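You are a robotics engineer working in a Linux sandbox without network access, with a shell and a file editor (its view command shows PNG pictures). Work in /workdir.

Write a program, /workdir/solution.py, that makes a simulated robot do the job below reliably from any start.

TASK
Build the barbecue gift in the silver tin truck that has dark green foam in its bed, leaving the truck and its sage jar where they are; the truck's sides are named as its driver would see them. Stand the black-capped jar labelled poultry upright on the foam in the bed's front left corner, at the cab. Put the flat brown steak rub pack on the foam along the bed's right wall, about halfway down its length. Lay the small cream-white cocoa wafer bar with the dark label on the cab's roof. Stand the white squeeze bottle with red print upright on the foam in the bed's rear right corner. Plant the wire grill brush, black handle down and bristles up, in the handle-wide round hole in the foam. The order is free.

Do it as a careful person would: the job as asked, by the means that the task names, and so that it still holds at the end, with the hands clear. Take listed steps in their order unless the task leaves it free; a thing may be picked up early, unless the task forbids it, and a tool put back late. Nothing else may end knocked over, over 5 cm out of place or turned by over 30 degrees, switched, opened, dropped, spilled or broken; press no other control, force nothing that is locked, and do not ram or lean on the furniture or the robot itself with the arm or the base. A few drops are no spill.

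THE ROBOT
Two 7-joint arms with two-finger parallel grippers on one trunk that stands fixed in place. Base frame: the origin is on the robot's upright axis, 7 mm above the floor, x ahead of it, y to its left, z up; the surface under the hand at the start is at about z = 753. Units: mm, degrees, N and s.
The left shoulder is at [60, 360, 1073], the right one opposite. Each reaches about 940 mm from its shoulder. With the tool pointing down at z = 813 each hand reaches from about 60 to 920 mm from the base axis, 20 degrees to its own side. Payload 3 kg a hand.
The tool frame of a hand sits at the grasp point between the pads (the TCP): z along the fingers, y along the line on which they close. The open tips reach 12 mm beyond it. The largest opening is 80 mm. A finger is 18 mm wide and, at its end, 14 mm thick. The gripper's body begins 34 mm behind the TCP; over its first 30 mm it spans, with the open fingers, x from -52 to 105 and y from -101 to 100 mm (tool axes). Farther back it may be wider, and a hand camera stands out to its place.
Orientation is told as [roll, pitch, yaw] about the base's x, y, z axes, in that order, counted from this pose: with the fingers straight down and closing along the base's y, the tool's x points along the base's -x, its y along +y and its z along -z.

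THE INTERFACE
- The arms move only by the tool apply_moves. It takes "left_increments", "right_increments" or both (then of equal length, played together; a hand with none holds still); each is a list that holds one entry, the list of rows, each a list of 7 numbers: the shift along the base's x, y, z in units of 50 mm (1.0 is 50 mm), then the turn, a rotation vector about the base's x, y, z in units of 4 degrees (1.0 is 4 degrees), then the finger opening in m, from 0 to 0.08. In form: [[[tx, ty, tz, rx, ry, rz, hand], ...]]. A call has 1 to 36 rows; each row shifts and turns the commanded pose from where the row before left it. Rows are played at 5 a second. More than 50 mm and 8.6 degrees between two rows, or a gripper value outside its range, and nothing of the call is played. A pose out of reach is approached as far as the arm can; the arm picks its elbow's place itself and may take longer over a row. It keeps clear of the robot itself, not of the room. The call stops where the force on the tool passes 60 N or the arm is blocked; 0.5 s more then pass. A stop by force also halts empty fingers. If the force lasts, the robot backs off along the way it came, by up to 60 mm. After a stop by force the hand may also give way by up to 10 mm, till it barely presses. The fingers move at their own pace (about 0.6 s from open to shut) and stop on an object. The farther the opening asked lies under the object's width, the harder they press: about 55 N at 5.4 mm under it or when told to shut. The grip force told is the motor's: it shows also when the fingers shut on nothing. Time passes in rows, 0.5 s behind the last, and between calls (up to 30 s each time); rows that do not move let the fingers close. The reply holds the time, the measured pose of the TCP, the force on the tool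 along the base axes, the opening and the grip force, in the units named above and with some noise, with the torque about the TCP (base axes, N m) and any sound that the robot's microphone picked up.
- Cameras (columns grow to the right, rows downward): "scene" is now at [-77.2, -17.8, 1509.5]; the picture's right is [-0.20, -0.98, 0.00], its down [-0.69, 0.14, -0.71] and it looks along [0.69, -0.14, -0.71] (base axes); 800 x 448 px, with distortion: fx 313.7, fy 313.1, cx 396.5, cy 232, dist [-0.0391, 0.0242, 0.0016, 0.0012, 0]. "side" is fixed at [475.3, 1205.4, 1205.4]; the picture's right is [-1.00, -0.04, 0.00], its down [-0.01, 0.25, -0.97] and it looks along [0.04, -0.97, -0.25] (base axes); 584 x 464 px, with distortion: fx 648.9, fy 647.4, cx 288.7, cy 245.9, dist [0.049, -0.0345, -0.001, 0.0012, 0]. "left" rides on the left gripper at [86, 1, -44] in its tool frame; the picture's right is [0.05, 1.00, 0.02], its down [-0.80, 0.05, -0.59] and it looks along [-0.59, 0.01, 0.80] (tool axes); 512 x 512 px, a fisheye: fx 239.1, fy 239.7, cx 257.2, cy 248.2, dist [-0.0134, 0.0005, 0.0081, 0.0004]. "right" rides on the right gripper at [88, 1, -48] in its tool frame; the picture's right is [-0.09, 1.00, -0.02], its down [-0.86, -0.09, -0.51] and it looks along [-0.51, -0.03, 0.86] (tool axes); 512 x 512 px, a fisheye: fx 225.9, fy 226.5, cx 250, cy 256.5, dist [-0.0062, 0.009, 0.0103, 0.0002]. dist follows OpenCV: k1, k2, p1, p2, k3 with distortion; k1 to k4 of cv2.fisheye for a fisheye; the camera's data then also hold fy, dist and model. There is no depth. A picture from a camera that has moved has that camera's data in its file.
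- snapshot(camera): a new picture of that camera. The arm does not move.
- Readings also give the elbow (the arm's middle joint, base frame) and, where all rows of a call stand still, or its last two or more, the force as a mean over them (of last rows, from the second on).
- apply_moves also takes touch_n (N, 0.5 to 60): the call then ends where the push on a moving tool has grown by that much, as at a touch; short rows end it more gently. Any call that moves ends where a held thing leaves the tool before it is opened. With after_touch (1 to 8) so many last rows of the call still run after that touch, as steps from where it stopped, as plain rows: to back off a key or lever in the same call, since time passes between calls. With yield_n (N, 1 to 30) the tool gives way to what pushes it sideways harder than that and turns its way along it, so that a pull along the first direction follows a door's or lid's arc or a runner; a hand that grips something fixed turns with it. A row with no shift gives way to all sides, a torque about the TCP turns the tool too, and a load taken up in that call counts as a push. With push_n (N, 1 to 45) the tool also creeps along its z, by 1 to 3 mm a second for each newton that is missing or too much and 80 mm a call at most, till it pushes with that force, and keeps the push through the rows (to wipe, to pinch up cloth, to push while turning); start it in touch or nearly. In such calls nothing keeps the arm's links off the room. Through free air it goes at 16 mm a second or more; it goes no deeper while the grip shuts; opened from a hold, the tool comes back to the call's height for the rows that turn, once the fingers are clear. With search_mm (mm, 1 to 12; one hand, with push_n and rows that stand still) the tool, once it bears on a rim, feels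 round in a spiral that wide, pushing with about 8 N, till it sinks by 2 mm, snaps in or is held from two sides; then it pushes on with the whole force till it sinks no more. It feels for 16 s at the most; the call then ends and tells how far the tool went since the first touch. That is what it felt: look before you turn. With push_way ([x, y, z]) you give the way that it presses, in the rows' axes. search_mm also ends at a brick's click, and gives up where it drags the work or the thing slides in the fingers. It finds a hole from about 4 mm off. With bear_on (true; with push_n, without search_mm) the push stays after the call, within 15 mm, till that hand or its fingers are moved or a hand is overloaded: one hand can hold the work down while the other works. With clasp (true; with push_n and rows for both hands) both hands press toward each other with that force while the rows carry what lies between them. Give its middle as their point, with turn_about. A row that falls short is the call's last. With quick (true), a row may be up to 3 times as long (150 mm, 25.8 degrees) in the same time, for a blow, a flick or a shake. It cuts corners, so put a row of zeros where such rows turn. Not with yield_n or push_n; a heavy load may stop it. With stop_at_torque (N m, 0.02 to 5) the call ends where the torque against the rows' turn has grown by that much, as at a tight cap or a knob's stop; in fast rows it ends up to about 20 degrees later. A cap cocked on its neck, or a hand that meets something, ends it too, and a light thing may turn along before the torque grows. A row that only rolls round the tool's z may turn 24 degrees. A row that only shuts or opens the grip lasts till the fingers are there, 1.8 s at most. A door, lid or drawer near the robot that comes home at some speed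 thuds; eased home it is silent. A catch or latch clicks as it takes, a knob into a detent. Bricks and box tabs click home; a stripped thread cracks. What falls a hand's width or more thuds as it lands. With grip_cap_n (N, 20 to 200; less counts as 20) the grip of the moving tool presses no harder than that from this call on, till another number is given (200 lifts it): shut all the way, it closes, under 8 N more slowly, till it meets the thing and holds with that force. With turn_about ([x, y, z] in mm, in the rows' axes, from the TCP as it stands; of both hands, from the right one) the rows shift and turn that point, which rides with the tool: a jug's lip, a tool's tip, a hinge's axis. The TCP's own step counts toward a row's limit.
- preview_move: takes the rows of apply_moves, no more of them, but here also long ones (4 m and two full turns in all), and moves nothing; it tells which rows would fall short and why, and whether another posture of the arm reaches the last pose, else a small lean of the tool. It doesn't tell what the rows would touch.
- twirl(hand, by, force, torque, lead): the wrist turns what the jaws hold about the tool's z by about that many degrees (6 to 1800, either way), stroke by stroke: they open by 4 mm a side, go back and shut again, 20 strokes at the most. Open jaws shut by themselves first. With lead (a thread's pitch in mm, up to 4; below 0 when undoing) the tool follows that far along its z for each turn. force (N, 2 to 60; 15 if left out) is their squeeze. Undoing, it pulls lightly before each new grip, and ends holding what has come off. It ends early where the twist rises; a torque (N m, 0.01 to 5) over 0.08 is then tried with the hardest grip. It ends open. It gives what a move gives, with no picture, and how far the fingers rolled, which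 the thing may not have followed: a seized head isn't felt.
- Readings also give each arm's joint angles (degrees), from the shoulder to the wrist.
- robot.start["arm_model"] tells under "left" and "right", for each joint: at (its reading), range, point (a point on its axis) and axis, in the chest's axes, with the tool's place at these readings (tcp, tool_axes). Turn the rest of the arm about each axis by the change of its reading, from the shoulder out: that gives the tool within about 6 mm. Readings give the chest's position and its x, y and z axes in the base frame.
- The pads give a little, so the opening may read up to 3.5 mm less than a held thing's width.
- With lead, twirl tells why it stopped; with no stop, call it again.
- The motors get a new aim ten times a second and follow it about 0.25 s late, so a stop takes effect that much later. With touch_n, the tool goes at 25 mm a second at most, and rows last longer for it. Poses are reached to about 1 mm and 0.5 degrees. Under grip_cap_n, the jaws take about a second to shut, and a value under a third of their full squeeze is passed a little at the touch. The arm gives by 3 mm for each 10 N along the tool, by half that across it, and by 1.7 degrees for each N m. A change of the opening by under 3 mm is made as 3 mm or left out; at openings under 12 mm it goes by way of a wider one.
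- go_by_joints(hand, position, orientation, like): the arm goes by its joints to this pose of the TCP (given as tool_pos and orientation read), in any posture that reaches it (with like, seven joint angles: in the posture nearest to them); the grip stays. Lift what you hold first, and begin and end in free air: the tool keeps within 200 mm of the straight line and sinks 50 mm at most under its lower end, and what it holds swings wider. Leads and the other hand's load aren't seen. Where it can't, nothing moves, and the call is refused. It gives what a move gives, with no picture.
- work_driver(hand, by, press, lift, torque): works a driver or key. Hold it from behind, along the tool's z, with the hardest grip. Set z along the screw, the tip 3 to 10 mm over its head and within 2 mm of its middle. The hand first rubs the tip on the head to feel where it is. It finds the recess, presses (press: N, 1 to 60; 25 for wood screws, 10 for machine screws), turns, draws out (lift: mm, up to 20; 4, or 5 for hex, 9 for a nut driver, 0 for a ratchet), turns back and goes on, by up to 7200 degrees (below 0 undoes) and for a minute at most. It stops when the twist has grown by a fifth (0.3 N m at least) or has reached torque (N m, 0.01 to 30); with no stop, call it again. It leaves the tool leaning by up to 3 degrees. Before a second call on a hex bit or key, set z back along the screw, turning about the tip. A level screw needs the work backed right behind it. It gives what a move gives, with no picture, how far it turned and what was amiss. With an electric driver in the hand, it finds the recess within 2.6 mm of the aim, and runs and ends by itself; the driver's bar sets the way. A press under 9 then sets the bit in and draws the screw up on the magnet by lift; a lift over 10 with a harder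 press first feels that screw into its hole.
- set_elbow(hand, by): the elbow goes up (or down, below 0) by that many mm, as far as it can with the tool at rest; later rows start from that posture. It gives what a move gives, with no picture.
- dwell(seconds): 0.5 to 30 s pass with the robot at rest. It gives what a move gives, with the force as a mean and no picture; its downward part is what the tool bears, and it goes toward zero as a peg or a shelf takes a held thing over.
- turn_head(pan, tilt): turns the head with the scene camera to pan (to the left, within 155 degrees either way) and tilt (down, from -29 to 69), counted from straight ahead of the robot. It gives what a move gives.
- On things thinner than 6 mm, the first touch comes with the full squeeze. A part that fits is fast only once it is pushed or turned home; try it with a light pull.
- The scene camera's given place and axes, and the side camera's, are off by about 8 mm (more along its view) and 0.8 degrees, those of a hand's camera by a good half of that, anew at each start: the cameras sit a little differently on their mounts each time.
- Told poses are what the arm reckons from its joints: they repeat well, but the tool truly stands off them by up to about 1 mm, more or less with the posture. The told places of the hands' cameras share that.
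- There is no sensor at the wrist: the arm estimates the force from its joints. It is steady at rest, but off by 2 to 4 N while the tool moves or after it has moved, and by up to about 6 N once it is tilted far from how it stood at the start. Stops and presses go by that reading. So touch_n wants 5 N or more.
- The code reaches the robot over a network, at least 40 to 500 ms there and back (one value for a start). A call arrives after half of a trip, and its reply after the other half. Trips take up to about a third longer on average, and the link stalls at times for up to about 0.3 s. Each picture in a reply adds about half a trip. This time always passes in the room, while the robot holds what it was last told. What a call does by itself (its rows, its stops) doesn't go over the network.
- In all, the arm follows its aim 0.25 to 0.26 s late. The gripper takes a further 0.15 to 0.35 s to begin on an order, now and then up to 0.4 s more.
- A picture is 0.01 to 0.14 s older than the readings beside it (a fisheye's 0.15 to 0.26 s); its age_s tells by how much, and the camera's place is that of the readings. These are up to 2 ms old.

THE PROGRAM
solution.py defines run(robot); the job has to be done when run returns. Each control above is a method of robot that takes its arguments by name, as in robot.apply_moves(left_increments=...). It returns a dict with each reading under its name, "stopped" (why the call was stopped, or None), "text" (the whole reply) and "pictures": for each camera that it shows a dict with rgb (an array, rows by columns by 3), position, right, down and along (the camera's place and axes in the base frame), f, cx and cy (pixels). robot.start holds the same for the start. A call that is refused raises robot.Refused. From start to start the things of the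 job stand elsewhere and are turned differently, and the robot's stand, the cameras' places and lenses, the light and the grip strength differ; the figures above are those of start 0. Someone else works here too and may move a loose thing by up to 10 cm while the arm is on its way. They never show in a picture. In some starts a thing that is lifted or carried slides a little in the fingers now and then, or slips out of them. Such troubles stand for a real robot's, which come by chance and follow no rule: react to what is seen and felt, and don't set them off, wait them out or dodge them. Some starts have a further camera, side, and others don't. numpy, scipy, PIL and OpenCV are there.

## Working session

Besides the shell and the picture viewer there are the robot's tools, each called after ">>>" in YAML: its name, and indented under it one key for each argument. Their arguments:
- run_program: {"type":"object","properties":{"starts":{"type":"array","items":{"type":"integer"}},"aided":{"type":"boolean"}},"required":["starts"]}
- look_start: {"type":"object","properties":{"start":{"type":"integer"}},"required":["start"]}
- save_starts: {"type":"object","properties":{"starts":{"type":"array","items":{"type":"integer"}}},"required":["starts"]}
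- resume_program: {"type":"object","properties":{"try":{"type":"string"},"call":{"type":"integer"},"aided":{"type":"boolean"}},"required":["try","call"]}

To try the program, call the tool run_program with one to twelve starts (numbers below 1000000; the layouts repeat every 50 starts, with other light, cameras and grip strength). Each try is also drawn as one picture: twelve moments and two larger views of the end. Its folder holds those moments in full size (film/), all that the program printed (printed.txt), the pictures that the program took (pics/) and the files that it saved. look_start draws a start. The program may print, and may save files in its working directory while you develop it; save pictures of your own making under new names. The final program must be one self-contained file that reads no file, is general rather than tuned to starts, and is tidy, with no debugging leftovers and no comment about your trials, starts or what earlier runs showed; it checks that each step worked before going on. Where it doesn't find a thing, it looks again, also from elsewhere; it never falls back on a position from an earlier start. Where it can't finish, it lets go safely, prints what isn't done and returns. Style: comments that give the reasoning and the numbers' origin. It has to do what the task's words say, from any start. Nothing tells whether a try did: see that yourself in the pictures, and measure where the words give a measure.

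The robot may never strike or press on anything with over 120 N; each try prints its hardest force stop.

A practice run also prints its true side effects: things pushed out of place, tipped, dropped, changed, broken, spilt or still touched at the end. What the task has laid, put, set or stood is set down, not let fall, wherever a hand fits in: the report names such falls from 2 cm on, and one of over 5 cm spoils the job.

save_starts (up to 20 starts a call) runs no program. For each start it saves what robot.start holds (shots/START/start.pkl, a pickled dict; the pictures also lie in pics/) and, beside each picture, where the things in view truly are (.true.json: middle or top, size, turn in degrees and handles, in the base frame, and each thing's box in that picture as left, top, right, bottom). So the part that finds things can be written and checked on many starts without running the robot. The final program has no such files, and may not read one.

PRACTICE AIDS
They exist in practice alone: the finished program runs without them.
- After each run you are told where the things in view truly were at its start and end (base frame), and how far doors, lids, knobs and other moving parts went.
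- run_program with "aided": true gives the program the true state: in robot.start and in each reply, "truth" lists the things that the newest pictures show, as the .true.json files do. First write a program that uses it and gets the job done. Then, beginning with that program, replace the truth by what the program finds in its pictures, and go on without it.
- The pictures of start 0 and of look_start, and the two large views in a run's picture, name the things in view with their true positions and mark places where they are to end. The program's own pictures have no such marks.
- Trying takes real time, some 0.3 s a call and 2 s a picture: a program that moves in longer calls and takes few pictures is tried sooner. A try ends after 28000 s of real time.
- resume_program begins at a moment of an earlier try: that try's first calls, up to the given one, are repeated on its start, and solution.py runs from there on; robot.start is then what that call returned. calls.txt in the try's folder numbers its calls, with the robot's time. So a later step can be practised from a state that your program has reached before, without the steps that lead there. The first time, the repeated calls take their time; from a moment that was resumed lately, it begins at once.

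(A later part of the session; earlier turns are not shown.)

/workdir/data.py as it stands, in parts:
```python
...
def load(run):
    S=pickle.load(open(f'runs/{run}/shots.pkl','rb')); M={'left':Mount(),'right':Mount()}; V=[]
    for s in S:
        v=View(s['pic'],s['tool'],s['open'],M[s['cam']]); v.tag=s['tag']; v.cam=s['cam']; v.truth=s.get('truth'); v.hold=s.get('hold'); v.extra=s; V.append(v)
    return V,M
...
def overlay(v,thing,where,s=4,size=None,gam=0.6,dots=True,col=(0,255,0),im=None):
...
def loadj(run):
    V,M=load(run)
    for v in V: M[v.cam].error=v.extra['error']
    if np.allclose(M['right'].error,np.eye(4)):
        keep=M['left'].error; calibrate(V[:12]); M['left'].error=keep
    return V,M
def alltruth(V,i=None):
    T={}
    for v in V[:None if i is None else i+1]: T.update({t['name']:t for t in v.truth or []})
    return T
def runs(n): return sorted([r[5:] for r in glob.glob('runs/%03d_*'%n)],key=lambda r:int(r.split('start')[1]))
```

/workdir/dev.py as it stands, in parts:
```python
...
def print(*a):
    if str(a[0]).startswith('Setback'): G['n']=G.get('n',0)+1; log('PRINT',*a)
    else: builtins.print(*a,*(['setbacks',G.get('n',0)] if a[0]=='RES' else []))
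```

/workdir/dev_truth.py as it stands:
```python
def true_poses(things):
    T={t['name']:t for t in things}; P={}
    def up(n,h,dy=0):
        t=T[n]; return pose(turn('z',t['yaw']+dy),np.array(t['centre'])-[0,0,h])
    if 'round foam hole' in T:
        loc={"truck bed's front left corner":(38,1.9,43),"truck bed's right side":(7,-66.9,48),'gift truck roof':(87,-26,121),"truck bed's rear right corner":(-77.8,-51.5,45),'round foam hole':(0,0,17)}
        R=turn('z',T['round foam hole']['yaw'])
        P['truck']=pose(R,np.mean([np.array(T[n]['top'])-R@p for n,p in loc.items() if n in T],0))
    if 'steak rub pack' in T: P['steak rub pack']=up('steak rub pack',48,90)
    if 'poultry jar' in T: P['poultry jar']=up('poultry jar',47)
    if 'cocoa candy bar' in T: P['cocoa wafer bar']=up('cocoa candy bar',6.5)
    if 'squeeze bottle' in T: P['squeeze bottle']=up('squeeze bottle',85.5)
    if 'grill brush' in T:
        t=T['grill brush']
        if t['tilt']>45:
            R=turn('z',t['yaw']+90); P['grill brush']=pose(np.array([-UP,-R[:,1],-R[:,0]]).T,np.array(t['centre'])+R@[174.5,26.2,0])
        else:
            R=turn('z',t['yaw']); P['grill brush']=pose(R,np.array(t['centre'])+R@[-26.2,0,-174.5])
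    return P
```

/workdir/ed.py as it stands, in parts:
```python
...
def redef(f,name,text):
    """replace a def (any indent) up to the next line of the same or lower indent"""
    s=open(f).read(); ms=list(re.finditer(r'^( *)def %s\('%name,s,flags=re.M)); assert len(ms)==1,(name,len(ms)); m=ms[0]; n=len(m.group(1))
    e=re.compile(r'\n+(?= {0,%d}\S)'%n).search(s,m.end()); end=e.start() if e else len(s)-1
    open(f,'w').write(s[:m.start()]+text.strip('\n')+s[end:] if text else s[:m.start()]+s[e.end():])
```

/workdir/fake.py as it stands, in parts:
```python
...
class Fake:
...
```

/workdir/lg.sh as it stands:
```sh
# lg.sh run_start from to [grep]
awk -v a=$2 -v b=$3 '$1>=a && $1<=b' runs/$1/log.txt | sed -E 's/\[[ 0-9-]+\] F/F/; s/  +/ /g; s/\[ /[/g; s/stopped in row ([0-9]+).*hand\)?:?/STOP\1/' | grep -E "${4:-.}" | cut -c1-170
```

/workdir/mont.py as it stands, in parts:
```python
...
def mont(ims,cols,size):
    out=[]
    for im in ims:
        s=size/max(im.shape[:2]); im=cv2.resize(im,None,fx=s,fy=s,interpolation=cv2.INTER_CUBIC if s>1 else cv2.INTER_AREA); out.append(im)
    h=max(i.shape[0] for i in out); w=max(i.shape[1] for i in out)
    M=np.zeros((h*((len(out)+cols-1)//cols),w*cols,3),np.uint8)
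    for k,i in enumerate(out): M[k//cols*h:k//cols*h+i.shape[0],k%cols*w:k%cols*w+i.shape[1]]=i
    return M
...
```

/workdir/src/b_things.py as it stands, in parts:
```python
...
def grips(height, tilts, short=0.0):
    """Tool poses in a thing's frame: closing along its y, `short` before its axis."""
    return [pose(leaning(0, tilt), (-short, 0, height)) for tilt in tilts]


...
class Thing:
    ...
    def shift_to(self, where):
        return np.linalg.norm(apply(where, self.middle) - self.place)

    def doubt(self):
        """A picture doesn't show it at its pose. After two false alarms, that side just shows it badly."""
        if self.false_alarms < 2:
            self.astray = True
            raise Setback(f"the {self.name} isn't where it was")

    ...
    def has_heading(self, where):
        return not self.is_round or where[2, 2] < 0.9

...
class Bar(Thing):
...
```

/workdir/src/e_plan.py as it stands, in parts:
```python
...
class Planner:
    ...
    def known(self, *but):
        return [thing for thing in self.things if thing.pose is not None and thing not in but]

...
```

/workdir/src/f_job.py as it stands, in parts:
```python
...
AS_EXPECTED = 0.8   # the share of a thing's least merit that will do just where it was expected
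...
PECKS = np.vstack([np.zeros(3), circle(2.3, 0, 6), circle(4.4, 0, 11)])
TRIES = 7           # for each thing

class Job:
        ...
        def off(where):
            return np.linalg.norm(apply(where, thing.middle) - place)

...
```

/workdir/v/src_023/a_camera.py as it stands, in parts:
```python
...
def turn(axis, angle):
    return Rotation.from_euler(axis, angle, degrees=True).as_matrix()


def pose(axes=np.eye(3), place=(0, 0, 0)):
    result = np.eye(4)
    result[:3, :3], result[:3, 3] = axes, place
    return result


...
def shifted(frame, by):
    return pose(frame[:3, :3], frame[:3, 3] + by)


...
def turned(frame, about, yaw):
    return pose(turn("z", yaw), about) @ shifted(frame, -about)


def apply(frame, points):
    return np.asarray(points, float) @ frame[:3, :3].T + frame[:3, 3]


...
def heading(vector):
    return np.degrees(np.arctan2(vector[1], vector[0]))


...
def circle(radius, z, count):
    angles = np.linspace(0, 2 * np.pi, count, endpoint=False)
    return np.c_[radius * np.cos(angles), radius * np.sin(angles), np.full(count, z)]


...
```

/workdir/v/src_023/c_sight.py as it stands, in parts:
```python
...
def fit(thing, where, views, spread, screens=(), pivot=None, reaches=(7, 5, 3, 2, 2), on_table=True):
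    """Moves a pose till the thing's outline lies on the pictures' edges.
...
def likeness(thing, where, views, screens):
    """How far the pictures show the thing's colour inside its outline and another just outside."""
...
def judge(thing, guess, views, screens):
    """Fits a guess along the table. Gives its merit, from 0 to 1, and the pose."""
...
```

View /workdir/runs/026_start76/film.png

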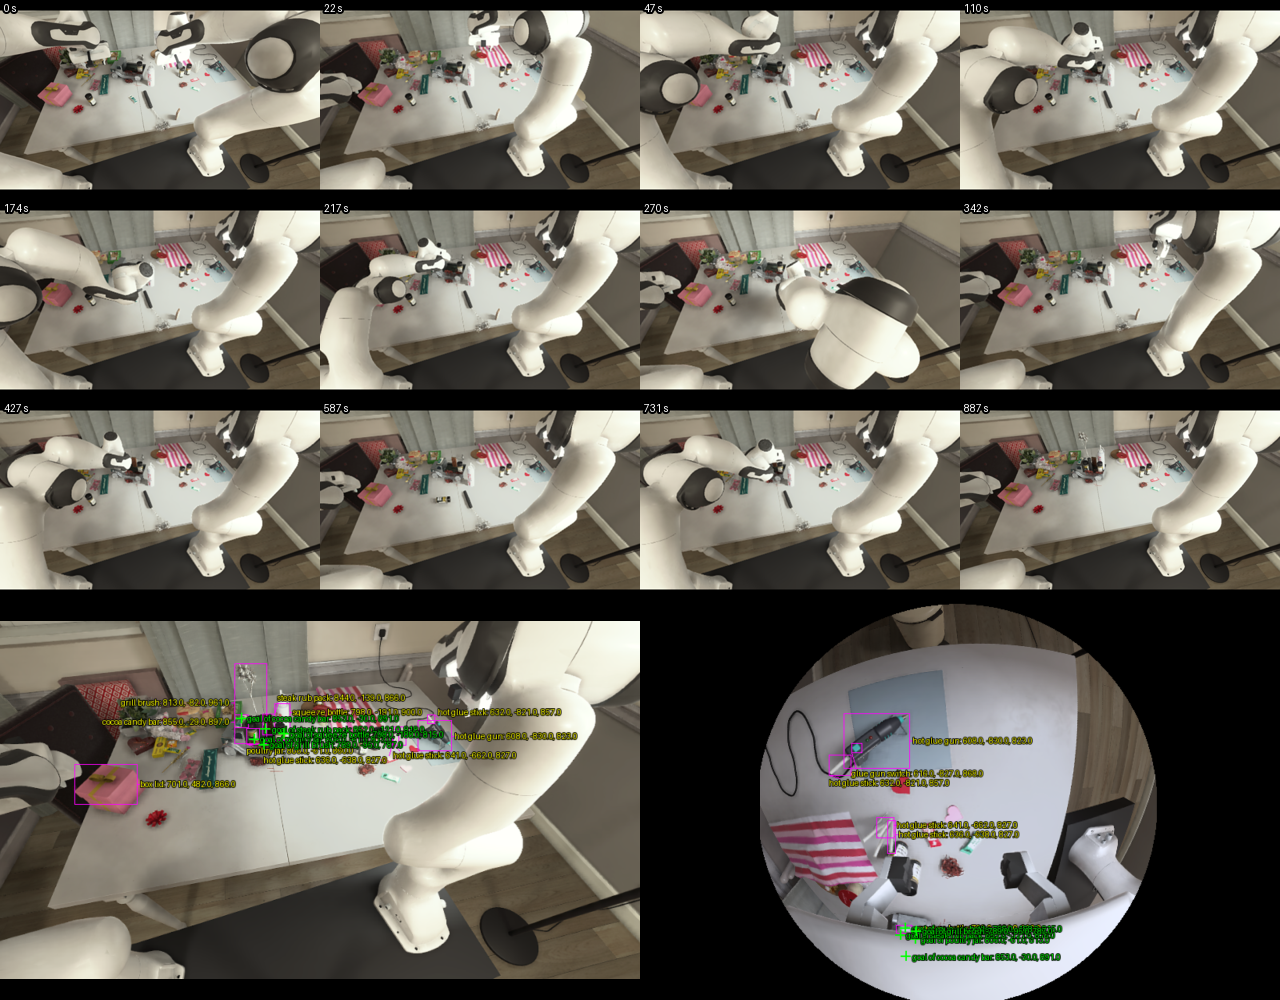

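```bash
cd /workdir && sh lg.sh 026_start76 250 360 'follow|look|sight|SETB|NOWAY' | cut -c1-200; sh lg.sh 026_start76 460 600 'follow|look|sight|SETB|NOWAY' | cut -c1-200; cat replay.py; sed -n 1,400p src/c_sight.py | grep -n "^def \|^class \|    def "
```

```text
 267.4 look 19 pick_up steak rub pack
 267.4 follow steak rub pack None err [2.6 6.4 -0.6] yaw 11.8
 271.9 look 20 pick_up steak rub pack
 271.9 SETBACK the steak rub pack isn't where it was
 288.2 look 21 search_near steak rub pack
 299.4 look 22 search_near steak rub pack
 299.4 NOWAY left [131. -308. 1034.] 0 [204.]
 311.1 look 23 search_near steak rub pack
 311.1 sightings steak rub pack 3 [(0.54, [278.0, -288.0, 817.0]), (0.24, [284.0, -278.0, 775.0]), (0.22, [231.0, -220.0, 817.0])]
 353.1 look 24 pick_up steak rub pack
 353.1 follow steak rub pack None err [-2.5 0.7 -0.6] yaw -0.2
 357.8 look 25 pick_up steak rub pack
 357.8 follow steak rub pack None err [-1.1 1.6 -0.6] yaw -0.1
 462.7 SETBACK the poultry jar slipped out of the fingers
 476.9 look 31 search_near poultry jar
 483.4 look 32 search_near poultry jar
 492.8 look 33 search_near poultry jar
 492.8 sightings poultry jar 3 [(0.51, [526.0, 26.0, 791.0]), (0.37, [526.0, 27.0, 791.0])]
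 526.1 look 34 pick_up poultry jar
 526.1 SETBACK the poultry jar isn't where it was
 548.1 look 35 search_near poultry jar
 557.1 look 36 search_near poultry jar
 563.3 look 37 search_near poultry jar
 563.3 sightings poultry jar 3 [(0.56, [524.0, 20.0, 791.0]), (0.38, [526.0, 26.0, 791.0])]
 596.6 look 38 pick_up poultry jar
 596.6 follow poultry jar None err [-1.8 -4.5 -3.1] yaw -89.0
# rebuild a job's state at a time of a run
from fake import *
import re
def state(run,t):
    NV=12+(int(run[:3])>20); V,M=loadj(run); k=int(run.split('start')[1])%50; rob=Fake(k if k<20 else 0); j=Job(rob); shot=None
    for l in open(f'runs/{run}/log.txt'):
        m=re.match(r' *([\d.]+) ',l)
        if not m: continue
        if float(m.group(1))>t: break
        m=re.search(r'\. ([lr]) \w+ \[.*?\] \[(.*?)\] F.* o ([\d.]+)',l)
        if m:
            h={'l':'left','r':'right'}[m.group(1)]; rob.put(h,np.array(m.group(2).split(),float)); rob.r[h+'_opening']=float(m.group(3))
        m=re.search(r'look (\d+) ',l)
        if m: shot=int(m.group(1))
    j.left.readings.update(rob.r); ps=V[shot].extra['poses']
    for th,(n,p,pl) in zip(j.planner.things,ps): th.pose,th.placed=p,pl
    j.planner.things+=[Jar(p) for n,p,pl in ps[6:]]; j.planner.table=j.truck.pose[2,3]
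    first=[globals()[n](p) for n,p,pl in V[NV].extra['poses'] if p is not None]
    j.planner.clutter=Clutter(Survey(V[:NV],j.planner.table),first); j.V=V; j.views=V[:NV]; j.shot=shot
    return j
9:def edges_near(view, thing, where, reach, screens, light_outside):
42:def fit(thing, where, views, spread, screens=(), pivot=None, reaches=(7, 5, 3, 2, 2), on_table=True):
56:        def misses(x):
71:def likeness(thing, where, views, screens):
92:def roughness(thing, where, views):
107:def judge(thing, guess, views, screens):
120:def fit_in_hand(thing, hold, view):
140:def foot_shift(hold, before, after):
154:class Survey:
158:    def __init__(self, views, table, middle=(580, 30), radius=720):
167:    def coverage(self, points):
172:    def level(self, height, kind):
183:    def score_marks(self, thing, attitude):
185:        def shares(kind, points):
197:    def score_flanks(self, thing, attitude):
219:    def guesses(self, thing, rest, score, count):
234:    def sightings(self, thing, screens, rests, count=4):
236:        def judged(guess, yaw=0, along=0, across=0):
241:        def polished(best):
250:        def is_same(a, b):
270:def merit_of(sighting):
274:def first_found(results):
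279:class Clutter:
285:    def __init__(self, survey, things):
297:    def fill(self, full):
301:    def flatten_round(self, thing):
305:    def distance(self, points):
308:    def share_under(self, points):
312:    def room_at(self, points):
316:    def cells_at(self, points):
327:def unrolled(jar, view, bearings, heights):
337:def label_bearing(jar, views):
348:def reads_poultry(jar, view):
```

```bash
cd /workdir && sed -n 1,152p src/c_sight.py; cat show.py; cat data.py
```

```text
from b_things import *
# ----------------------------------------------------------------------------------------------
# Finding things
# ----------------------------------------------------------------------------------------------

NEAREST, FARTHEST = 200, 1050       # what is nearer lies beside the trunk, what is farther is out of reach


def edges_near(view, thing, where, reach, screens, light_outside):
    """Pairs points of the thing's outline with the strongest edge within `reach` pixels of each.

    Gives the points (in the thing's frame), the outline's normals, the edges' pixels and weights.
    """
    dots = thing.edges(apply(inverse(where), view.eye))
    points = apply(where, dots[:, 0])
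    pixels = view.project(points)
    shown = sample(view.open_sight, pixels[None])[0] > 0.99
    for screen in screens:
        shown &= ~screen.hides(view.eye, points)
    along = view.project(apply(where, dots[:, 0] + dots[:, 1])) - pixels
    scale = np.linalg.norm(along, axis=1)       # pixels to a mm of outline
    along = unit(along)
    normal = np.c_[along[:, 1], -along[:, 0]]
    steps = np.arange(-reach - 1, reach + 1.1, 0.5)
    across = pixels[:, None] + steps[:, None] * normal[:, None]
    profile = np.mean([sample(view.shades, across + k * along[:, None]) for k in (-1.5, 0, 1.5)], 0)
    slope = np.gradient(profile, 0.5, axis=1)
    strength = ndimage.gaussian_filter1d(np.sqrt((slope ** 2).mean(2)), 1.0, axis=1)
    if light_outside:
        strength *= np.where(slope.sum(2) > 0, 1, 0.2)
    before, here, after = strength[:, :-2], strength[:, 1:-1], strength[:, 2:]
    peaks = here * (here >= before) * (here > after) * (sample(view.open_sight, across)[:, 1:-1] > 0.99)
    best = np.arange(len(dots)), np.argmax(np.sqrt(peaks) * np.exp(-0.7 * (steps[1:-1] / reach) ** 2), 1)
    bend = np.minimum(before[best] - 2 * here[best] + after[best], -1e-9)
    offset = steps[1:-1][best[1]] + np.clip(0.25 * (before[best] - after[best]) / bend, -0.25, 0.25)
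    # The grain's slopes stay under about 0.004; one of 0.015 is an edge beyond doubt.
    sure = np.clip((peaks[best] - 0.004) / 0.011, 0, 1)
    columns = dots[:, 0], normal, pixels + offset[:, None] * normal, sure, np.minimum(scale, 1.5)
    return [column[shown] for column in columns]


def fit(thing, where, views, spread, screens=(), pivot=None, reaches=(7, 5, 3, 2, 2), on_table=True):
    """Moves a pose till the thing's outline lies on the pictures' edges.

    `spread` is how far it may shift along and turn about the axes of `pivot` (by default the
    base's, at the thing's middle). Gives the pose and the share of the outline that has an edge.
    """
    pivot = pose(place=apply(where, thing.middle)) if pivot is None else pivot
    spread, start, change = np.array(spread, float), inverse(pivot) @ where, np.zeros(6)
    for reach in reaches:
        found = [edges_near(view, thing, where, reach, screens, on_table and thing.is_dark) for view in views]
        sure, length = (np.concatenate([columns[k] for columns in found]) for k in (3, 4))
        if length.sum() < 12:
            return where, 0.0

        def misses(x):
            trial = pivot @ nudge(x * spread) @ start
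            return np.concatenate([((view.project(apply(trial, points)) - edges) * normals).sum(1)
                                   for view, (points, normals, edges, _, _) in zip(views, found)])

        miss = misses(change)
        effect = np.array([misses(change + 0.01 * step) - miss for step in np.eye(6)]).T / 0.01
        for _ in range(6):
            weight = sure * length / (1 + (3 * miss / reach) ** 2) ** 2
            step = -np.linalg.solve((effect.T * weight) @ effect + np.eye(6), (effect.T * weight) @ miss + change)
            change, miss = change + step, miss + effect @ step
        where = pivot @ nudge(change * spread) @ start
    return where, float((np.sqrt(sure) * length * (np.abs(miss) < 1.3)).sum() / length.sum())


def likeness(thing, where, views, screens):
    """How far the pictures show the thing's colour inside its outline and another just outside."""
    kind, marks = next(iter(thing.marks_at(where).items()))
    sums = np.full((2, 4), 1e-12)
    for view in views:
        eye = apply(inverse(where), view.eye)
        for row, points in zip(sums, (apply(where, marks), apply(where, thing.halo(eye)))):
            pixels = view.project(points)[None]
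            shown = sample(view.open_sight, pixels)[0] / (eye @ eye)        # near pictures count most
            for screen in screens:
                shown *= ~screen.hides(view.eye, points)
            row += [shown @ view.shows(name, pixels)[0] for name in (kind, "pale", "coolness")] + [shown.sum() + 1e-9]
    inside, outside = sums[:, 0] / sums[:, 3]
    if not thing.is_faint:
        return inside * (1 - outside) ** 2
    # Over 3/4 of the bottle is pale, against half of the striped tissue, and it is 0.03 to 0.13 cooler than
    # the table beside it. While it stands, its tall outline alone nearly tells it from all else.
    pale, cooler = sums[0, 1] / sums[0, 3], np.subtract(*(sums[:, 2] / sums[:, 1]))
    return np.clip((pale - 0.4) / 0.35, 0, 1) * np.clip(cooler / 0.06, 0.8 if where[2, 2] > 0.9 else 0.35, 1)


def roughness(thing, where, views):
    """How much the brightness flickers all along one of the thing's rough lines."""
    if not thing.rough or where[2, 2] > 0.9:
        return 1.0
    points = apply(where, [np.linspace(start, end, 48) for start, end in thing.rough])
    flicker, count = 0, 1e-9
    for view in views:
        pixels = view.project(points)
        grey = sample(view.shades, pixels).mean(2)
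        shown = ndimage.minimum_filter1d(sample(view.open_sight, pixels), 9) / ((points - view.eye) ** 2).sum(2)
        flicker += np.minimum(np.abs(grey - ndimage.gaussian_filter1d(grey, 3)), 0.03) * shown
        count += shown
    return np.percentile(ndimage.uniform_filter1d(flicker / count, 5), 20, axis=1).max()


def judge(thing, guess, views, screens):
    """Fits a guess along the table. Gives its merit, from 0 to 1, and the pose."""
    is_truck = isinstance(thing, Truck)     # it tells the table's height, and its ends swing far
    lean = thing.lean if thing.handled and guess[2, 2] > 0.9 else 0
    # A guess is good to some 10 mm and 10 degrees.
    spread = 10, 10, 10 * (is_truck and len(views) > 3), lean, lean, 10 * thing.has_heading(guess)
    where, edged = fit(thing, guess, views, spread, screens, reaches=(12, 9) * is_truck + (7, 5, 3, 2, 2))
    inner = apply(where, np.vstack([thing.middle, (0, 0, 8), *thing.marks.values()]))
    if any(other.contains(inner) for other in screens if not (other.placed or thing.placed)):
        return 0.0, where                   # two things can't be in one place
    return edged * np.sqrt(likeness(thing, where, views, screens)), where


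def fit_in_hand(thing, hold, view):
    """How a thing sits in the fingers. It can only slide along the pads and turn between them.

    Gives the share of its outline that has an edge, and its pose in the tool's frame.
    """
    trials = []
    for tilt, drop in itertools.product(range(-40, 13, 2), (-9, -4.5, 0, 4.5)):     # mostly as its weight pulls
        guess = view.tool @ pose(turn("y", tilt)) @ hold @ pose(place=drop * UP)
        where, edged = fit(thing, guess, [view], (2, 0.5, 2, 0.5, 2, 0.5), pivot=view.tool, reaches=(9, 5, 3, 2),
                           on_table=False)
        eye = apply(inverse(where), view.eye)
        around = thing.halo(eye)
        pixels = view.project(apply(where, around[~hidden(thing.solids[:2], eye, 3 * around - 2 * eye)]))[None]
        bare = view.shows("table", pixels).sum() / (sample(view.open_sight, pixels).sum() + 20)
        trials.append((edged * np.sqrt(bare), inverse(view.tool) @ where))
    edged, found = max(trials, key=merit_of)
    # The camera looks along it, and so can't tell how far it has slid lengthwise; the touch will.
    return edged, found @ pose(place=(inverse(found) - inverse(hold))[2, 3] * UP)


def foot_shift(hold, before, after):
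    """About how far the held brush's foot has moved between two pictures.

    It goes by the stem's twists, where they show against the handle's end. The foot is 5 times as
    far from the fingers.
    """
    pitch, rim = 0.2, 12
    points = apply(hold, lattice([0], pitch * np.arange(-60, 60), np.arange(158, 180, pitch))).reshape(120, -1, 3)
    patches = [sample(view.shades, before.project(apply(before.tool, points))).mean(2) for view in (before, after)]
    old, new = (patch - cv2.GaussianBlur(patch, (25, 1), 4) for patch in patches)
    best = cv2.minMaxLoc(cv2.matchTemplate(old, new[rim:-rim, rim:-rim], cv2.TM_CCOEFF_NORMED))[3]
    return 5 * pitch * np.linalg.norm(np.subtract(best, rim))

import sys,pickle,cv2,numpy as np,glob
from mont import mont
# show.py run[_startN] cols size pattern...
a=sys.argv[1].split('_'); R=glob.glob(f'runs/{int(a[0]):03d}_'+('start'+a[1] if len(a)>1 else '*'))[0]; S=pickle.load(open(R+'/shots.pkl','rb'))
ims=[]
for i,s in enumerate(S):
    if any(p==str(i) or (not p.isdigit() and p in s['tag']) for p in sys.argv[4:]):
        im=(255*(s['pic']['rgb'][:,:,::-1]/255.)**0.7).astype(np.uint8).copy(); cv2.putText(im,f"{i} {s['tag']}",(5,505),0,0.7,(0,255,0),2); ims.append(im)
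cv2.imwrite('v/a.png',mont(ims,int(sys.argv[2]),int(sys.argv[3])))
import sys,pickle,glob,time; sys.path.insert(0,'src')
from f_job import *
from mont import mont
exec(open('dev_truth.py').read())
np.set_printoptions(linewidth=200,suppress=True)
def load(run):
    S=pickle.load(open(f'runs/{run}/shots.pkl','rb')); M={'left':Mount(),'right':Mount()}; V=[]
    for s in S:
        v=View(s['pic'],s['tool'],s['open'],M[s['cam']]); v.tag=s['tag']; v.cam=s['cam']; v.truth=s.get('truth'); v.hold=s.get('hold'); v.extra=s; V.append(v)
    return V,M
def ortho(v,F,xr,yr,s=3,gam=1,grid=20):
    xs=np.arange(xr[0],xr[1],1/s); ys=np.arange(yr[1],yr[0],-1/s); X,Y=np.meshgrid(xs,ys)
    uv=v.project(apply(F,np.stack([X,Y,0*X],-1))).astype(np.float32)
    im=cv2.remap(v.rgb,uv[...,0],uv[...,1],cv2.INTER_CUBIC)[:,:,::-1]; im=(255*(im/255.)**gam).astype(np.uint8).copy()
    if grid:
        for x in range(int(np.ceil(xr[0]/grid))*grid,xr[1],grid):
            cv2.putText(im,str(x),(int((x-xr[0])*s)-8,12),0,0.35,(0,200,0),1)
            for y in range(int(np.ceil(yr[0]/grid))*grid,yr[1],grid):
                cv2.circle(im,(int((x-xr[0])*s),int((yr[1]-y)*s)),1,(0,200,0),-1)
                cv2.putText(im,str(y),(0,int((yr[1]-y)*s)+4),0,0.35,(0,200,0),1)
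    return im
RUNS=['005_start1','006_start2','006_start3','006_start4','006_start5']
def loadc(run):
    V,M=load(run); C=pickle.load(open('v/cal.pkl','rb'))
    for h in M: M[h].error=C[run,h]
    return V,M
def overlay(v,thing,where,s=4,size=None,gam=0.6,dots=True,col=(0,255,0),im=None):
    d=thing.edges(apply(inverse(where),v.eye)); px=v.project(apply(where,d[:,0]))
    c=(px.min(0)+px.max(0))/2; half=size or (np.ptp(px,axis=0).max()/2+12)
    W=640 if s is None or s<20 else s; k=W/(2*half)
    A=np.array([[k,0,W/2-k*c[0]],[0,k,W/2-k*c[1]]])
    im=cv2.warpAffine((255*(v.rgb[:,:,::-1]/255.)**gam).astype(np.uint8),A,(W,W),flags=cv2.INTER_CUBIC)
    if dots:
        for p in px@A[:,:2].T+A[:,2]: cv2.circle(im,(int(p[0]*8),int(p[1]*8)),7,col,-1,cv2.LINE_AA,3)
    return im
def loadj(run):
    V,M=load(run)
    for v in V: M[v.cam].error=v.extra['error']
    if np.allclose(M['right'].error,np.eye(4)):
        keep=M['left'].error; calibrate(V[:12]); M['left'].error=keep
    return V,M
def alltruth(V,i=None):
    T={}
    for v in V[:None if i is None else i+1]: T.update({t['name']:t for t in v.truth or []})
    return T
def runs(n): return sorted([r[5:] for r in glob.glob('runs/%03d_*'%n)],key=lambda r:int(r.split('start')[1]))
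```

```bash
cd /workdir && cat > t67.py <<'E'
from data import *
V,M=loadj('026_start76'); ims=[]
for i,cls,k in((19,Pack,2),(20,Pack,2),(24,Pack,2),(34,Jar,3),(38,Jar,3),(39,Jar,3)):
    v=V[i]; t=cls(v.extra['poses'][k][1]); t.handled=cls is Jar
    m,w=judge(t,t.pose,[v],[]); P=true_poses(list(alltruth(V,i).values())).get(t.name)
    print(i,round(m,2),t.shift_to(w).round(1),fit(t,w,[v],(.01,)*6)[1],likeness(t,w,[v],[]), judge(t,P,[v],[])[0] if cls is Pack else '')
    ims.append(overlay(v,t,t.pose,s=400))
cv2.imwrite('v/a.png',mont(ims,3,400))
E
python3 t67.py
```

```text
19 0.41 2.9 0.5395308813849613 0.5773555493172393 0.40267275925446805
20 0.23 1.9 0.3285827517177954 0.49532272457547966 0.5575307507521269
24 0.41 1.3 0.5459574349307674 0.570183719053264 0.4018366364365155
34 0.45 4.5 0.4554060294893773 0.9944959411685245 
38 0.59 2.5 0.6691161580843823 0.7903774753401579 
39 0.6 0.5 0.7775017357855587 0.6026097965076876 
```

View /workdir/v/a.png

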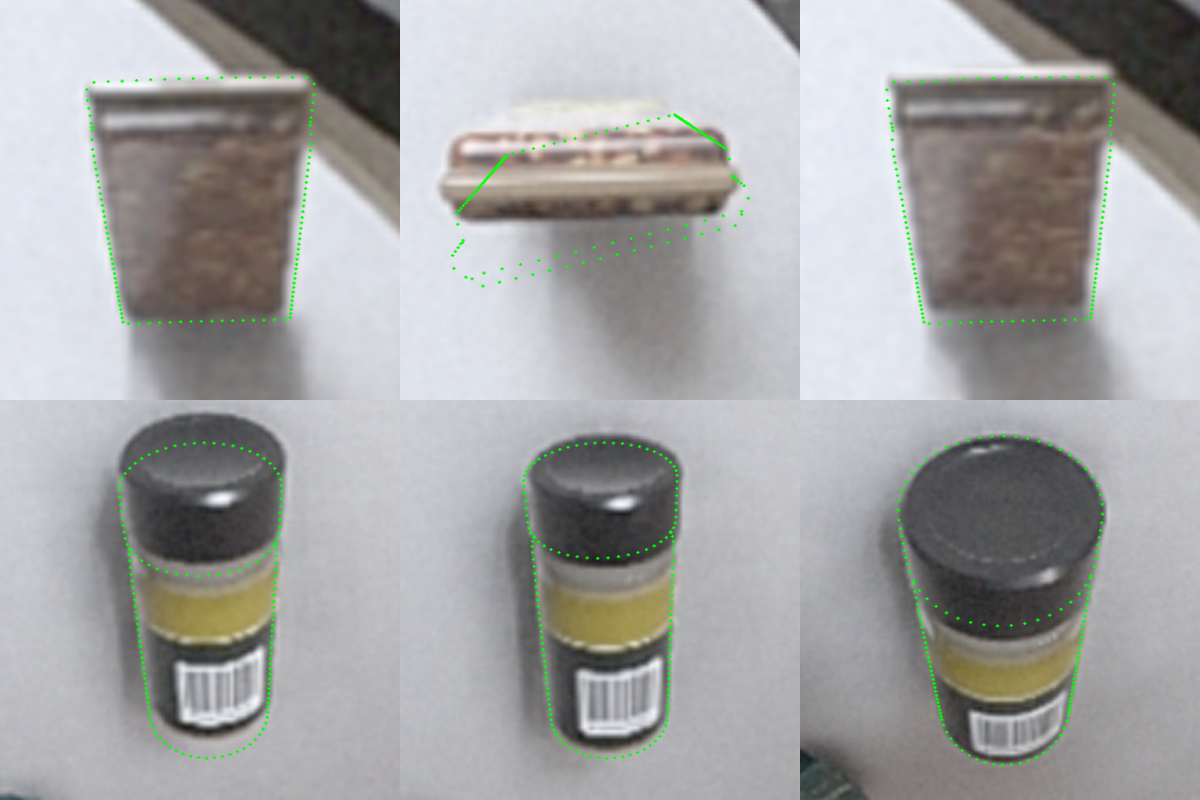

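```bash
cd /workdir && cat dev_truth.py && cat > t68.py <<'E'
# compare follow variants on recorded pick-ups
from data import *
def follow(thing,start,views,screens,yaws=(0,)):
    merit,where=judge(thing,start,views,screens)
    c=apply(start,thing.middle)
    rivals=[shifted(start,o) for o in np.vstack([circle(9,0,8),circle(20,0,14)])]
    if len(yaws)>1 and thing.has_heading(start):
        rivals=[pose(turn('z',y),c)@pose(place=-c)@start for y in yaws]+rivals
    for g in rivals:
        r=judge(thing,g,views,screens)
        if r[0]>merit+0.06: merit,where=r
    ok=judge(thing,where,views[-1:],screens)[0]>AS_EXPECTED*thing.least_merit and np.linalg.norm(apply(where,thing.middle)-c)<8
    return where,ok
def err(t,w,P):
    d=apply(w,t.middle)-apply(P,t.middle)
    return np.linalg.norm(d[:2]),abs((heading(w[:3,1])-heading(P[:3,1])+90)%180-90) if t.has_heading(w) else 0
R=[r for n in range(18,27) for r in runs(n) if glob.glob(f'runs/{r}/shots.pkl')][int(sys.argv[1])::2]; out=[]
for r in R:
    V,M=loadj(r)
    for i in range(len(V)-1):
        if V[i].tag.startswith('pick_up') and V[i+1].tag==V[i].tag:
            things=[]
            for n,p,pl in V[i].extra['poses']:
                t=globals()[n](p); t.placed=pl; things.append(t)
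            t=[t for t in things[:6] if t.name in V[i].tag][0]
            if t.pose is None or t.has_fallen: continue
            P=true_poses(list(alltruth(V,i+1).values())).get(t.name)
            if P is None or err(t,t.pose,P)[0]>15: continue
            sc=[o for o in things if o is not t and o.pose is not None]
            w1,o1=follow(t,t.pose,V[i:i+1],sc)
            a=follow(t,w1,V[i:i+2],sc); b=follow(t,t.pose,V[i:i+2],sc)
            row=(r,i,t.name.split()[-1],err(t,t.pose,P),err(t,w1,P),err(t,a[0],P),err(t,b[0],P),(o1,a[1],b[1])); out.append(row)
    pickle.dump(out,open(f'v/fol{sys.argv[1]}.pkl','wb'))
E
(OMP_NUM_THREADS=1 timeout 560 python3 t68.py 0 & OMP_NUM_THREADS=1 timeout 560 python3 t68.py 1; wait)
cat > t69.py <<'E'
import pickle,numpy as np
np.set_printoptions(precision=1,suppress=True,linewidth=200)
O=pickle.load(open('v/fol0.pkl','rb'))+pickle.load(open('v/fol1.pkl','rb'))
for n in('bar','pack','jar','bottle','brush'):
    A=np.array([o[3:7] for o in O if o[2]==n]); K=np.array([o[7] for o in O if o[2]==n])
    print(n,len(A),'pos mean',A[...,0].mean(0),'max',A[...,0].max(0),'yaw mean',A[...,1].mean(0),'max',A[...,1].max(0),'fail',(~K).sum(0))
for o in O:
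    if max(o[5][1],o[6][1])>4 or not all(o[7]): print(o[:3],np.array(o[3:7]).ravel(),[int(k) for k in o[7]])
E
python3 t69.py
```

```text
def true_poses(things):
    T={t['name']:t for t in things}; P={}
    def up(n,h,dy=0):
        t=T[n]; return pose(turn('z',t['yaw']+dy),np.array(t['centre'])-[0,0,h])
    if 'round foam hole' in T:
        loc={"truck bed's front left corner":(38,1.9,43),"truck bed's right side":(7,-66.9,48),'gift truck roof':(87,-26,121),"truck bed's rear right corner":(-77.8,-51.5,45),'round foam hole':(0,0,17)}
        R=turn('z',T['round foam hole']['yaw'])
        P['truck']=pose(R,np.mean([np.array(T[n]['top'])-R@p for n,p in loc.items() if n in T],0))
    if 'steak rub pack' in T: P['steak rub pack']=up('steak rub pack',48,90)
    if 'poultry jar' in T: P['poultry jar']=up('poultry jar',47)
    if 'cocoa candy bar' in T: P['cocoa wafer bar']=up('cocoa candy bar',6.5)
    if 'squeeze bottle' in T: P['squeeze bottle']=up('squeeze bottle',85.5)
    if 'grill brush' in T:
        t=T['grill brush']
        if t['tilt']>45:
            R=turn('z',t['yaw']+90); P['grill brush']=pose(np.array([-UP,-R[:,1],-R[:,0]]).T,np.array(t['centre'])+R@[174.5,26.2,0])
        else:
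            R=turn('z',t['yaw']); P['grill brush']=pose(R,np.array(t['centre'])+R@[-26.2,0,-174.5])
    return P
bar 36 pos mean [1.2 1.1 1.2 1.2] max [2.8 2.8 2.7 2.7] yaw mean [0.9 1.  0.9 0.9] max [3.7 3.1 3.1 3. ] fail [0 0 0]
pack 33 pos mean [1.4 1.7 1.6 1.5] max [2.9 6.9 3.9 4.2] yaw mean [2.2 1.5 1.1 0.7] max [ 8.8 11.8 14.5  7.2] fail [0 1 0]
jar 36 pos mean [3.3 1.1 1.1 1.1] max [5.6 3.3 2.  2. ] yaw mean [0. 0. 0. 0.] max [0. 0. 0. 0.] fail [0 0 0]
bottle 39 pos mean [0.7 1.6 1.2 1.1] max [1.7 3.3 2.8 2.8] yaw mean [0. 0. 0. 0.] max [0. 0. 0. 0.] fail [0 0 0]
brush 45 pos mean [0.9 2.1 2.1 2.1] max [2.4 3.  3.  3. ] yaw mean [0.3 0.3 0.3 0.3] max [1.  0.7 0.6 0.6] fail [0 0 0]
('025_start26', 19, 'pack') [0.7 2.4 1.5 1.5 1.6 7.2 1.7 7.2] [1, 1, 1]
('026_start76', 19, 'pack') [ 1.8  0.1  6.9 11.8  3.  14.5  2.   0.3] [1, 0, 1]
```

```bash
cd /workdir && sh lg.sh 025_start23 200 480 'follow|look|SETB|NOWAY' | cut -c1-150; cat > t70.py <<'E'
# pack follow variants
from data import *
def spun(w,t,y): c=apply(w,t.middle); return pose(turn('z',y),c)@pose(place=-c)@w
def follow(thing,start,views,screens,mode):
    merit,where=judge(thing,start,views,screens)
    for g in [shifted(start,o) for o in np.vstack([circle(9,0,8),circle(20,0,14)])]:
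        r=judge(thing,g,views,screens)
        if r[0]>merit+0.06: merit,where=r
    res=[(merit,where)]
    if thing.has_heading(start): res+=[judge(thing,spun(where,thing,y),views,screens) for y in(-12,-6,6,12)]
    return where,max(res,key=merit_of)[1],[round(m,2) for m,w in res]
def err(t,w,P):
    d=apply(w,t.middle)-apply(P,t.middle)
    return np.linalg.norm(d[:2]),abs((heading(w[:3,1])-heading(P[:3,1])+90)%180-90) if t.has_heading(w) else 0
R=[r for n in range(18,27) for r in runs(n) if glob.glob(f'runs/{r}/shots.pkl')][int(sys.argv[1])::2]; out=[]
for r in R:
    V,M=loadj(r)
    for i in range(1,len(V)-1):
        if V[i].tag.startswith('pick_up') and V[i-1].tag!=V[i].tag:
            things=[]
            for n,p,pl in V[i].extra['poses']:
                t=globals()[n](p); t.placed=pl; things.append(t)
            t=[t for t in things[:6] if t.name in V[i].tag][0]
            if t.pose is None or t.has_fallen or not t.has_heading(t.pose): continue
            P=true_poses(list(alltruth(V,i).values())).get(t.name)
            if P is None or err(t,t.pose,P)[0]>15: continue
            sc=[o for o in things if o is not t and o.pose is not None]
            vs=V[i:i+1+(V[i+1].tag==V[i].tag)]
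            a,b,m=follow(t,t.pose,vs,sc,0)
            out.append((r,i,t.name.split()[-1],err(t,t.pose,P),err(t,a,P),err(t,b,P),len(vs),m))
    pickle.dump(out,open(f'v/fol{sys.argv[1]}.pkl','wb'))
E
(OMP_NUM_THREADS=1 timeout 560 python3 t70.py 0 & OMP_NUM_THREADS=1 timeout 560 python3 t70.py 1; wait)
cat > t69.py <<'E'
import pickle,numpy as np
np.set_printoptions(precision=1,suppress=True,linewidth=200)
O=pickle.load(open('v/fol0.pkl','rb'))+pickle.load(open('v/fol1.pkl','rb'))
for n in('bar','pack','brush'):
    A=np.array([o[3:6] for o in O if o[2]==n])
    print(n,len(A),'pos mean',A[...,0].mean(0),'max',A[...,0].max(0),'yaw mean',A[...,1].mean(0),'max',A[...,1].max(0))
for o in O:
    if max(o[5][1],o[4][1])>2.5: print(o[:3],np.array(o[3:6]).ravel(),o[6],np.array(o[7])*100)
E
python3 t69.py
```

```text
 208.9 look 17 look_into_truck cocoa wafer bar
 216.4 look 18 look_into_truck cocoa wafer bar
 219.2 NOWAY left [296. -442. 996.] 0 [214.]
 219.2 NOWAY left [296. -442. 1086.] 0 [256.]
 219.2 NOWAY left [305. -282. 996.] 0 [125.]
 232.4 look 19 pick_up steak rub pack
 232.4 follow steak rub pack None err [1.6 -3.7 -0. ] yaw 13.4
 261.4 look 20 look_past_load steak rub pack
 291.9 SETBACK it didn't come to stand
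 305.0 look 21 look_into_truck steak rub pack
 313.3 look 22 look_into_truck steak rub pack
 316.1 NOWAY left [296. -442. 996.] 0 [214.]
 316.1 NOWAY left [296. -442. 1086.] 0 [256.]
 316.1 NOWAY left [305. -282. 996.] 0 [125.]
 329.4 look 23 pick_up steak rub pack
 329.4 follow steak rub pack None err [2.1 -0.5 -0. ] yaw 0.0
 357.6 look 24 look_past_load steak rub pack
 380.2 look 25 look_into_truck steak rub pack
 388.5 look 26 look_into_truck steak rub pack
 395.9 look 27 pick_up poultry jar
 395.9 follow poultry jar None err [0.1 2. -0. ] yaw -37.0
 398.7 look 28 pick_up poultry jar
 398.7 follow poultry jar None err [1. 1.6 -0. ] yaw -37.0
 420.4 look 29 look_past_load poultry jar
 443.8 look 30 look_into_truck poultry jar
 452.1 look 31 look_into_truck poultry jar
 462.4 look 32 pick_up squeeze bottle
 462.4 follow squeeze bottle None err [0.1 2. 0.5] yaw 18.0
 465.2 look 33 pick_up squeeze bottle
 465.2 follow squeeze bottle None err [0.2 2. 0.5] yaw 18.0
bar 42 pos mean [1.3 1.1 1.1] max [2.8 2.7 2.7] yaw mean [0.9 0.8 0.9] max [3.7 2.9 3.2]
pack 36 pos mean [1.5 1.6 1.6] max [5.3 4.2 4.2] yaw mean [2.6 1.  1. ] max [18.1 13.4  7.2]
brush 45 pos mean [0.9 2.1 2.1] max [2.4 3.  3. ] yaw mean [0.3 0.3 0.3] max [1.  0.6 0.6]
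('019_start19', 13, 'bar') [2.8 3.7 2.7 2.6 2.7 2.6] 2 [74. 46. 74. 68. 61.]
('021_start56', 75, 'pack') [2.3 1.7 1.2 0.8 1.4 6.7] 2 [57. 63. 60. 59. 51.]
('021_start68', 14, 'bar') [0.7 0.3 1.8 2.9 1.9 3.2] 2 [81. 75. 78. 83. 50.]
('022_start56', 19, 'pack') [1.8 1.3 1.2 0.5 0.7 5.6] 2 [59. 62. 61. 61. 53.]
('025_start26', 19, 'pack') [0.7 2.4 1.7 7.2 1.7 7.2] 2 [69. 59. 68. 63. 56.]
('025_start23', 19, 'pack') [ 1.  18.1  4.  13.4  2.9  0.4] 1 [39. 55. 56. 38. 27.]
```

```bash
cd /workdir && cat ed.py && grep -n "^def " src/a_camera.py && sed -n 234,270p src/c_sight.py
```

```text
import re
A,B,C,D,E,F=['src/%s.py'%n for n in 'a_camera b_things c_sight d_arm e_plan f_job'.split()]
def sub(f,a,b):
    s=open(f).read(); assert s.count(a)==1,(f,a,s.count(a)); open(f,'w').write(s.replace(a,b))
def redef(f,name,text):
    """replace a def (any indent) up to the next line of the same or lower indent"""
    s=open(f).read(); ms=list(re.finditer(r'^( *)def %s\('%name,s,flags=re.M)); assert len(ms)==1,(name,len(ms)); m=ms[0]; n=len(m.group(1))
    e=re.compile(r'\n+(?= {0,%d}\S)'%n).search(s,m.end()); end=e.start() if e else len(s)-1
    open(f,'w').write(s[:m.start()]+text.strip('\n')+s[end:] if text else s[:m.start()]+s[e.end():])
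31:def turn(axis, angle):
35:def pose(axes=np.eye(3), place=(0, 0, 0)):
41:def nudge(six):
46:def shifted(frame, by):
50:def at_height(frame, z):
54:def turned(frame, about, yaw):
58:def apply(frame, points):
62:def inverse(frame):
66:def unit(vectors):
70:def heading(vector):
74:def angle_between(a, b):
78:def apart(a, b):
84:def lattice(xs, ys, zs):
88:def circle(radius, z, count):
93:def loop(points):
98:def leaning(towards, tilt):
160:def hidden(solids, eye, points):
174:def sample(image, pixels, how=cv2.INTER_LINEAR):
305:def calibrate(views):
    def sightings(self, thing, screens, rests, count=4):
        """Pairs of merit and pose for all that looks like the thing, the best first."""
        def judged(guess, yaw=0, along=0, across=0):
            guess = turned(guess, apply(guess, thing.middle), yaw) @ pose(place=along * lengthwise + [0, across, 0])
            merit, where = judge(thing, guess, self.views, screens)
            return merit * self.coverage(apply(where, skin)[None]).mean(), where

        def polished(best):
            """A fit may have caught on a shadow's edge or slid along a flank, so it is tried from all round."""
            changes = [(yaw,) for yaw in (-20, -8, 8, 20)]
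            if best[1][2, :3] @ lengthwise < 0.9:
                changes += [(0, along) for along in (-22, -11, 11, 22)] + [(0, 0, across) for across in (-7, 7)]
            for _ in range(2):
                best = max([best] + [judged(best[1], *change) for change in changes], key=merit_of)
            return best

        def is_same(a, b):
            return np.linalg.norm(apply(a - b, thing.middle)) < 40 and np.allclose(a[2], b[2], atol=0.5)

        skin = thing.skin()
        lengthwise = np.eye(3)[np.ptp(skin, axis=0).argmax()]
        scores = [self.score_marks] + [self.score_flanks] * thing.is_faint
        guesses = [guess for rest, score in itertools.product(rests, scores)
                   for guess in self.guesses(thing, rest, score, count)]
        found = []
        for best in sorted(map(judged, guesses), key=merit_of, reverse=True):
            if best[0] < 0.5 * thing.least_merit or any(is_same(best[1], other) for _, other in found):
                continue
            if thing.has_heading(best[1]):
                best = polished(best)
                best = max(best, polished(judged(best[1], 180)),        # the marks may mistake one end for the other
                           key=lambda way: way[0] ** 4 * roughness(thing, way[1], self.views))
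            found.append(best)
        return sorted((entry for entry in found if entry[0] > thing.least_merit), key=merit_of, reverse=True)


def merit_of(sighting):
```

```bash
cd /workdir && python3 - <<'E'
from ed import *
redef(F,'follow','''
    def follow(self, thing, views):
        """Refines a thing's pose by near pictures, and makes sure by the last that no one has moved it."""
        screens = self.planner.known(thing)
        # A fit finds it from some 5 mm and 6 degrees off.
        yaws = (0, -12, 12) if thing.has_heading(thing.pose) else [0]
        changes = [*itertools.product([0, *circle(9, 0, 8)], yaws), *itertools.product(circle(20, 0, 14), [0])]
        merit, where = -1, None
        for offset, yaw in changes:
            rival = judge(thing, shifted(turned(thing.pose, thing.place, yaw), offset), views, screens)
            if rival[0] > merit + 0.06:     # fits to the same edges differ by less
                merit, where = rival
        is_there = judge(thing, where, views[-1:], screens)[0] > AS_EXPECTED * thing.least_merit
        if is_there and thing.shift_to(where) < 8:
            thing.pose = where
        else:
            thing.doubt()
''')
E
cat > t71.py <<'E'
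# the real follow on recorded pick-ups
from fake import *
def err(t,w,P):
    d=apply(w,t.middle)-apply(P,t.middle)
    return np.linalg.norm(d[:2]),abs((heading(w[:3,1])-heading(P[:3,1])+90)%180-90) if t.has_heading(w) else 0
R=[r for n in range(18,27) for r in runs(n) if glob.glob(f'runs/{r}/shots.pkl')][int(sys.argv[1])::2]; out=[]; j=Job(Fake(0))
for r in R:
    V,M=loadj(r)
    for i in range(1,len(V)-1):
        if V[i].tag.startswith('pick_up') and V[i-1].tag!=V[i].tag:
            things=[]
            for n,p,pl in V[i].extra['poses']:
                t=globals()[n](p); t.placed=pl; things.append(t)
            t=[t for t in things[:6] if t.name in V[i].tag][0]
            if t.pose is None or t.has_fallen or not t.has_heading(t.pose): continue
            P=true_poses(list(alltruth(V,i).values())).get(t.name)
            if P is None or err(t,t.pose,P)[0]>15: continue
            j.planner.things=things; vs=V[i:i+1+(V[i+1].tag==V[i].tag)]; e=[err(t,t.pose,P)]*2; ok=1
            try:
                if len(vs)>1: j.follow(t,vs[:1]); e[1]=err(t,t.pose,P)
                t0=time.time(); j.follow(t,vs)
            except Setback: ok=0
            out.append((r,i,t.name.split()[-1],*e,err(t,t.pose,P),len(vs),[ok/100,(time.time()-t0)/100]))
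    pickle.dump(out,open(f'v/fol{sys.argv[1]}.pkl','wb'))
E
(OMP_NUM_THREADS=1 timeout 560 python3 t71.py 0 & OMP_NUM_THREADS=1 timeout 560 python3 t71.py 1; wait); sed -i 's/>2.5: print/>2.5 or not o[7][0]: print/' t69.py; python3 t69.py
```

```text
bar 42 pos mean [1.3 1.1 1.1] max [2.8 2.8 2.7] yaw mean [0.9 0.9 0.8] max [3.7 3.1 3.1]
pack 36 pos mean [1.5 1.6 1.5] max [5.3 5.3 2.9] yaw mean [2.6 1.8 0.7] max [18.1 18.1  7.2]
brush 45 pos mean [0.9 2.1 2.1] max [2.4 3.  3. ] yaw mean [0.3 0.3 0.3] max [1.  0.7 0.6]
('018_start10', 13, 'bar') [0.6 0.6 0.6 0.9 0.6 0.9] 2 [0.  1.1]
('019_start19', 13, 'bar') [2.8 3.7 2.8 3.  2.7 2.6] 2 [1.  1.1]
('020_start60', 13, 'bar') [1.4 1.3 0.7 1.1 0.7 1.1] 2 [0.  1.1]
('020_start60', 23, 'pack') [1.1 5.2 0.9 6.7 1.1 0.2] 2 [1.  1.4]
('021_start68', 14, 'bar') [0.7 0.3 1.9 2.5 1.9 3.1] 2 [1. 1.]
('025_start26', 19, 'pack') [0.7 2.4 1.5 1.5 1.6 7.2] 2 [1.  1.2]
('026_start76', 19, 'pack') [1.8 0.1 1.8 8.2 2.  0.3] 2 [1.  1.2]
('020_start64', 18, 'pack') [0.9 1.1 0.6 6.  1.2 0.6] 2 [1.  1.3]
('021_start59', 14, 'bar') [2.1 0.8 0.9 0.4 0.9 0.4] 2 [0.  1.1]
('021_start59', 19, 'bar') [1.4 0.1 2.3 3.1 2.2 2.4] 2 [1.  1.1]
('021_start59', 24, 'pack') [2.9 0.2 2.5 5.4 2.2 1.7] 2 [1.  1.5]
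('025_start23', 19, 'pack') [ 1.  18.1  1.  18.1  2.9  0.4] 1 [1.  0.7]
```

```bash
cd /workdir && for r in 018_start10 020_start60 021_start59; do grep -h "TRUE MOVE cocoa" runs/$r/log.txt | head -1; done; cat > x_right.py <<'E'
_placer=Job.placer
def placer(job,thing,goal):
    job.arms.reverse()
    try: return _placer(job,thing,goal)
    finally: job.arms.reverse()
Job.placer=placer
Bar.grips=Bar.grips[::-1]
E
sed -i 's/^TRIES = 7  /TRIES = 9  /' src/f_job.py; python3 build.py src/[a-f]_*.py dev_truth.py dev.py x_right.py && python3 smoke.py
```

```text
 145.3    TRUE MOVE cocoa candy bar [ 49. -19.   0.] tilt 0
 157.8    TRUE MOVE cocoa candy bar [-35.  38.   0.] tilt 0
 184.3    TRUE MOVE cocoa candy bar [-12. -48.   0.] tilt 0
smoke ok
```

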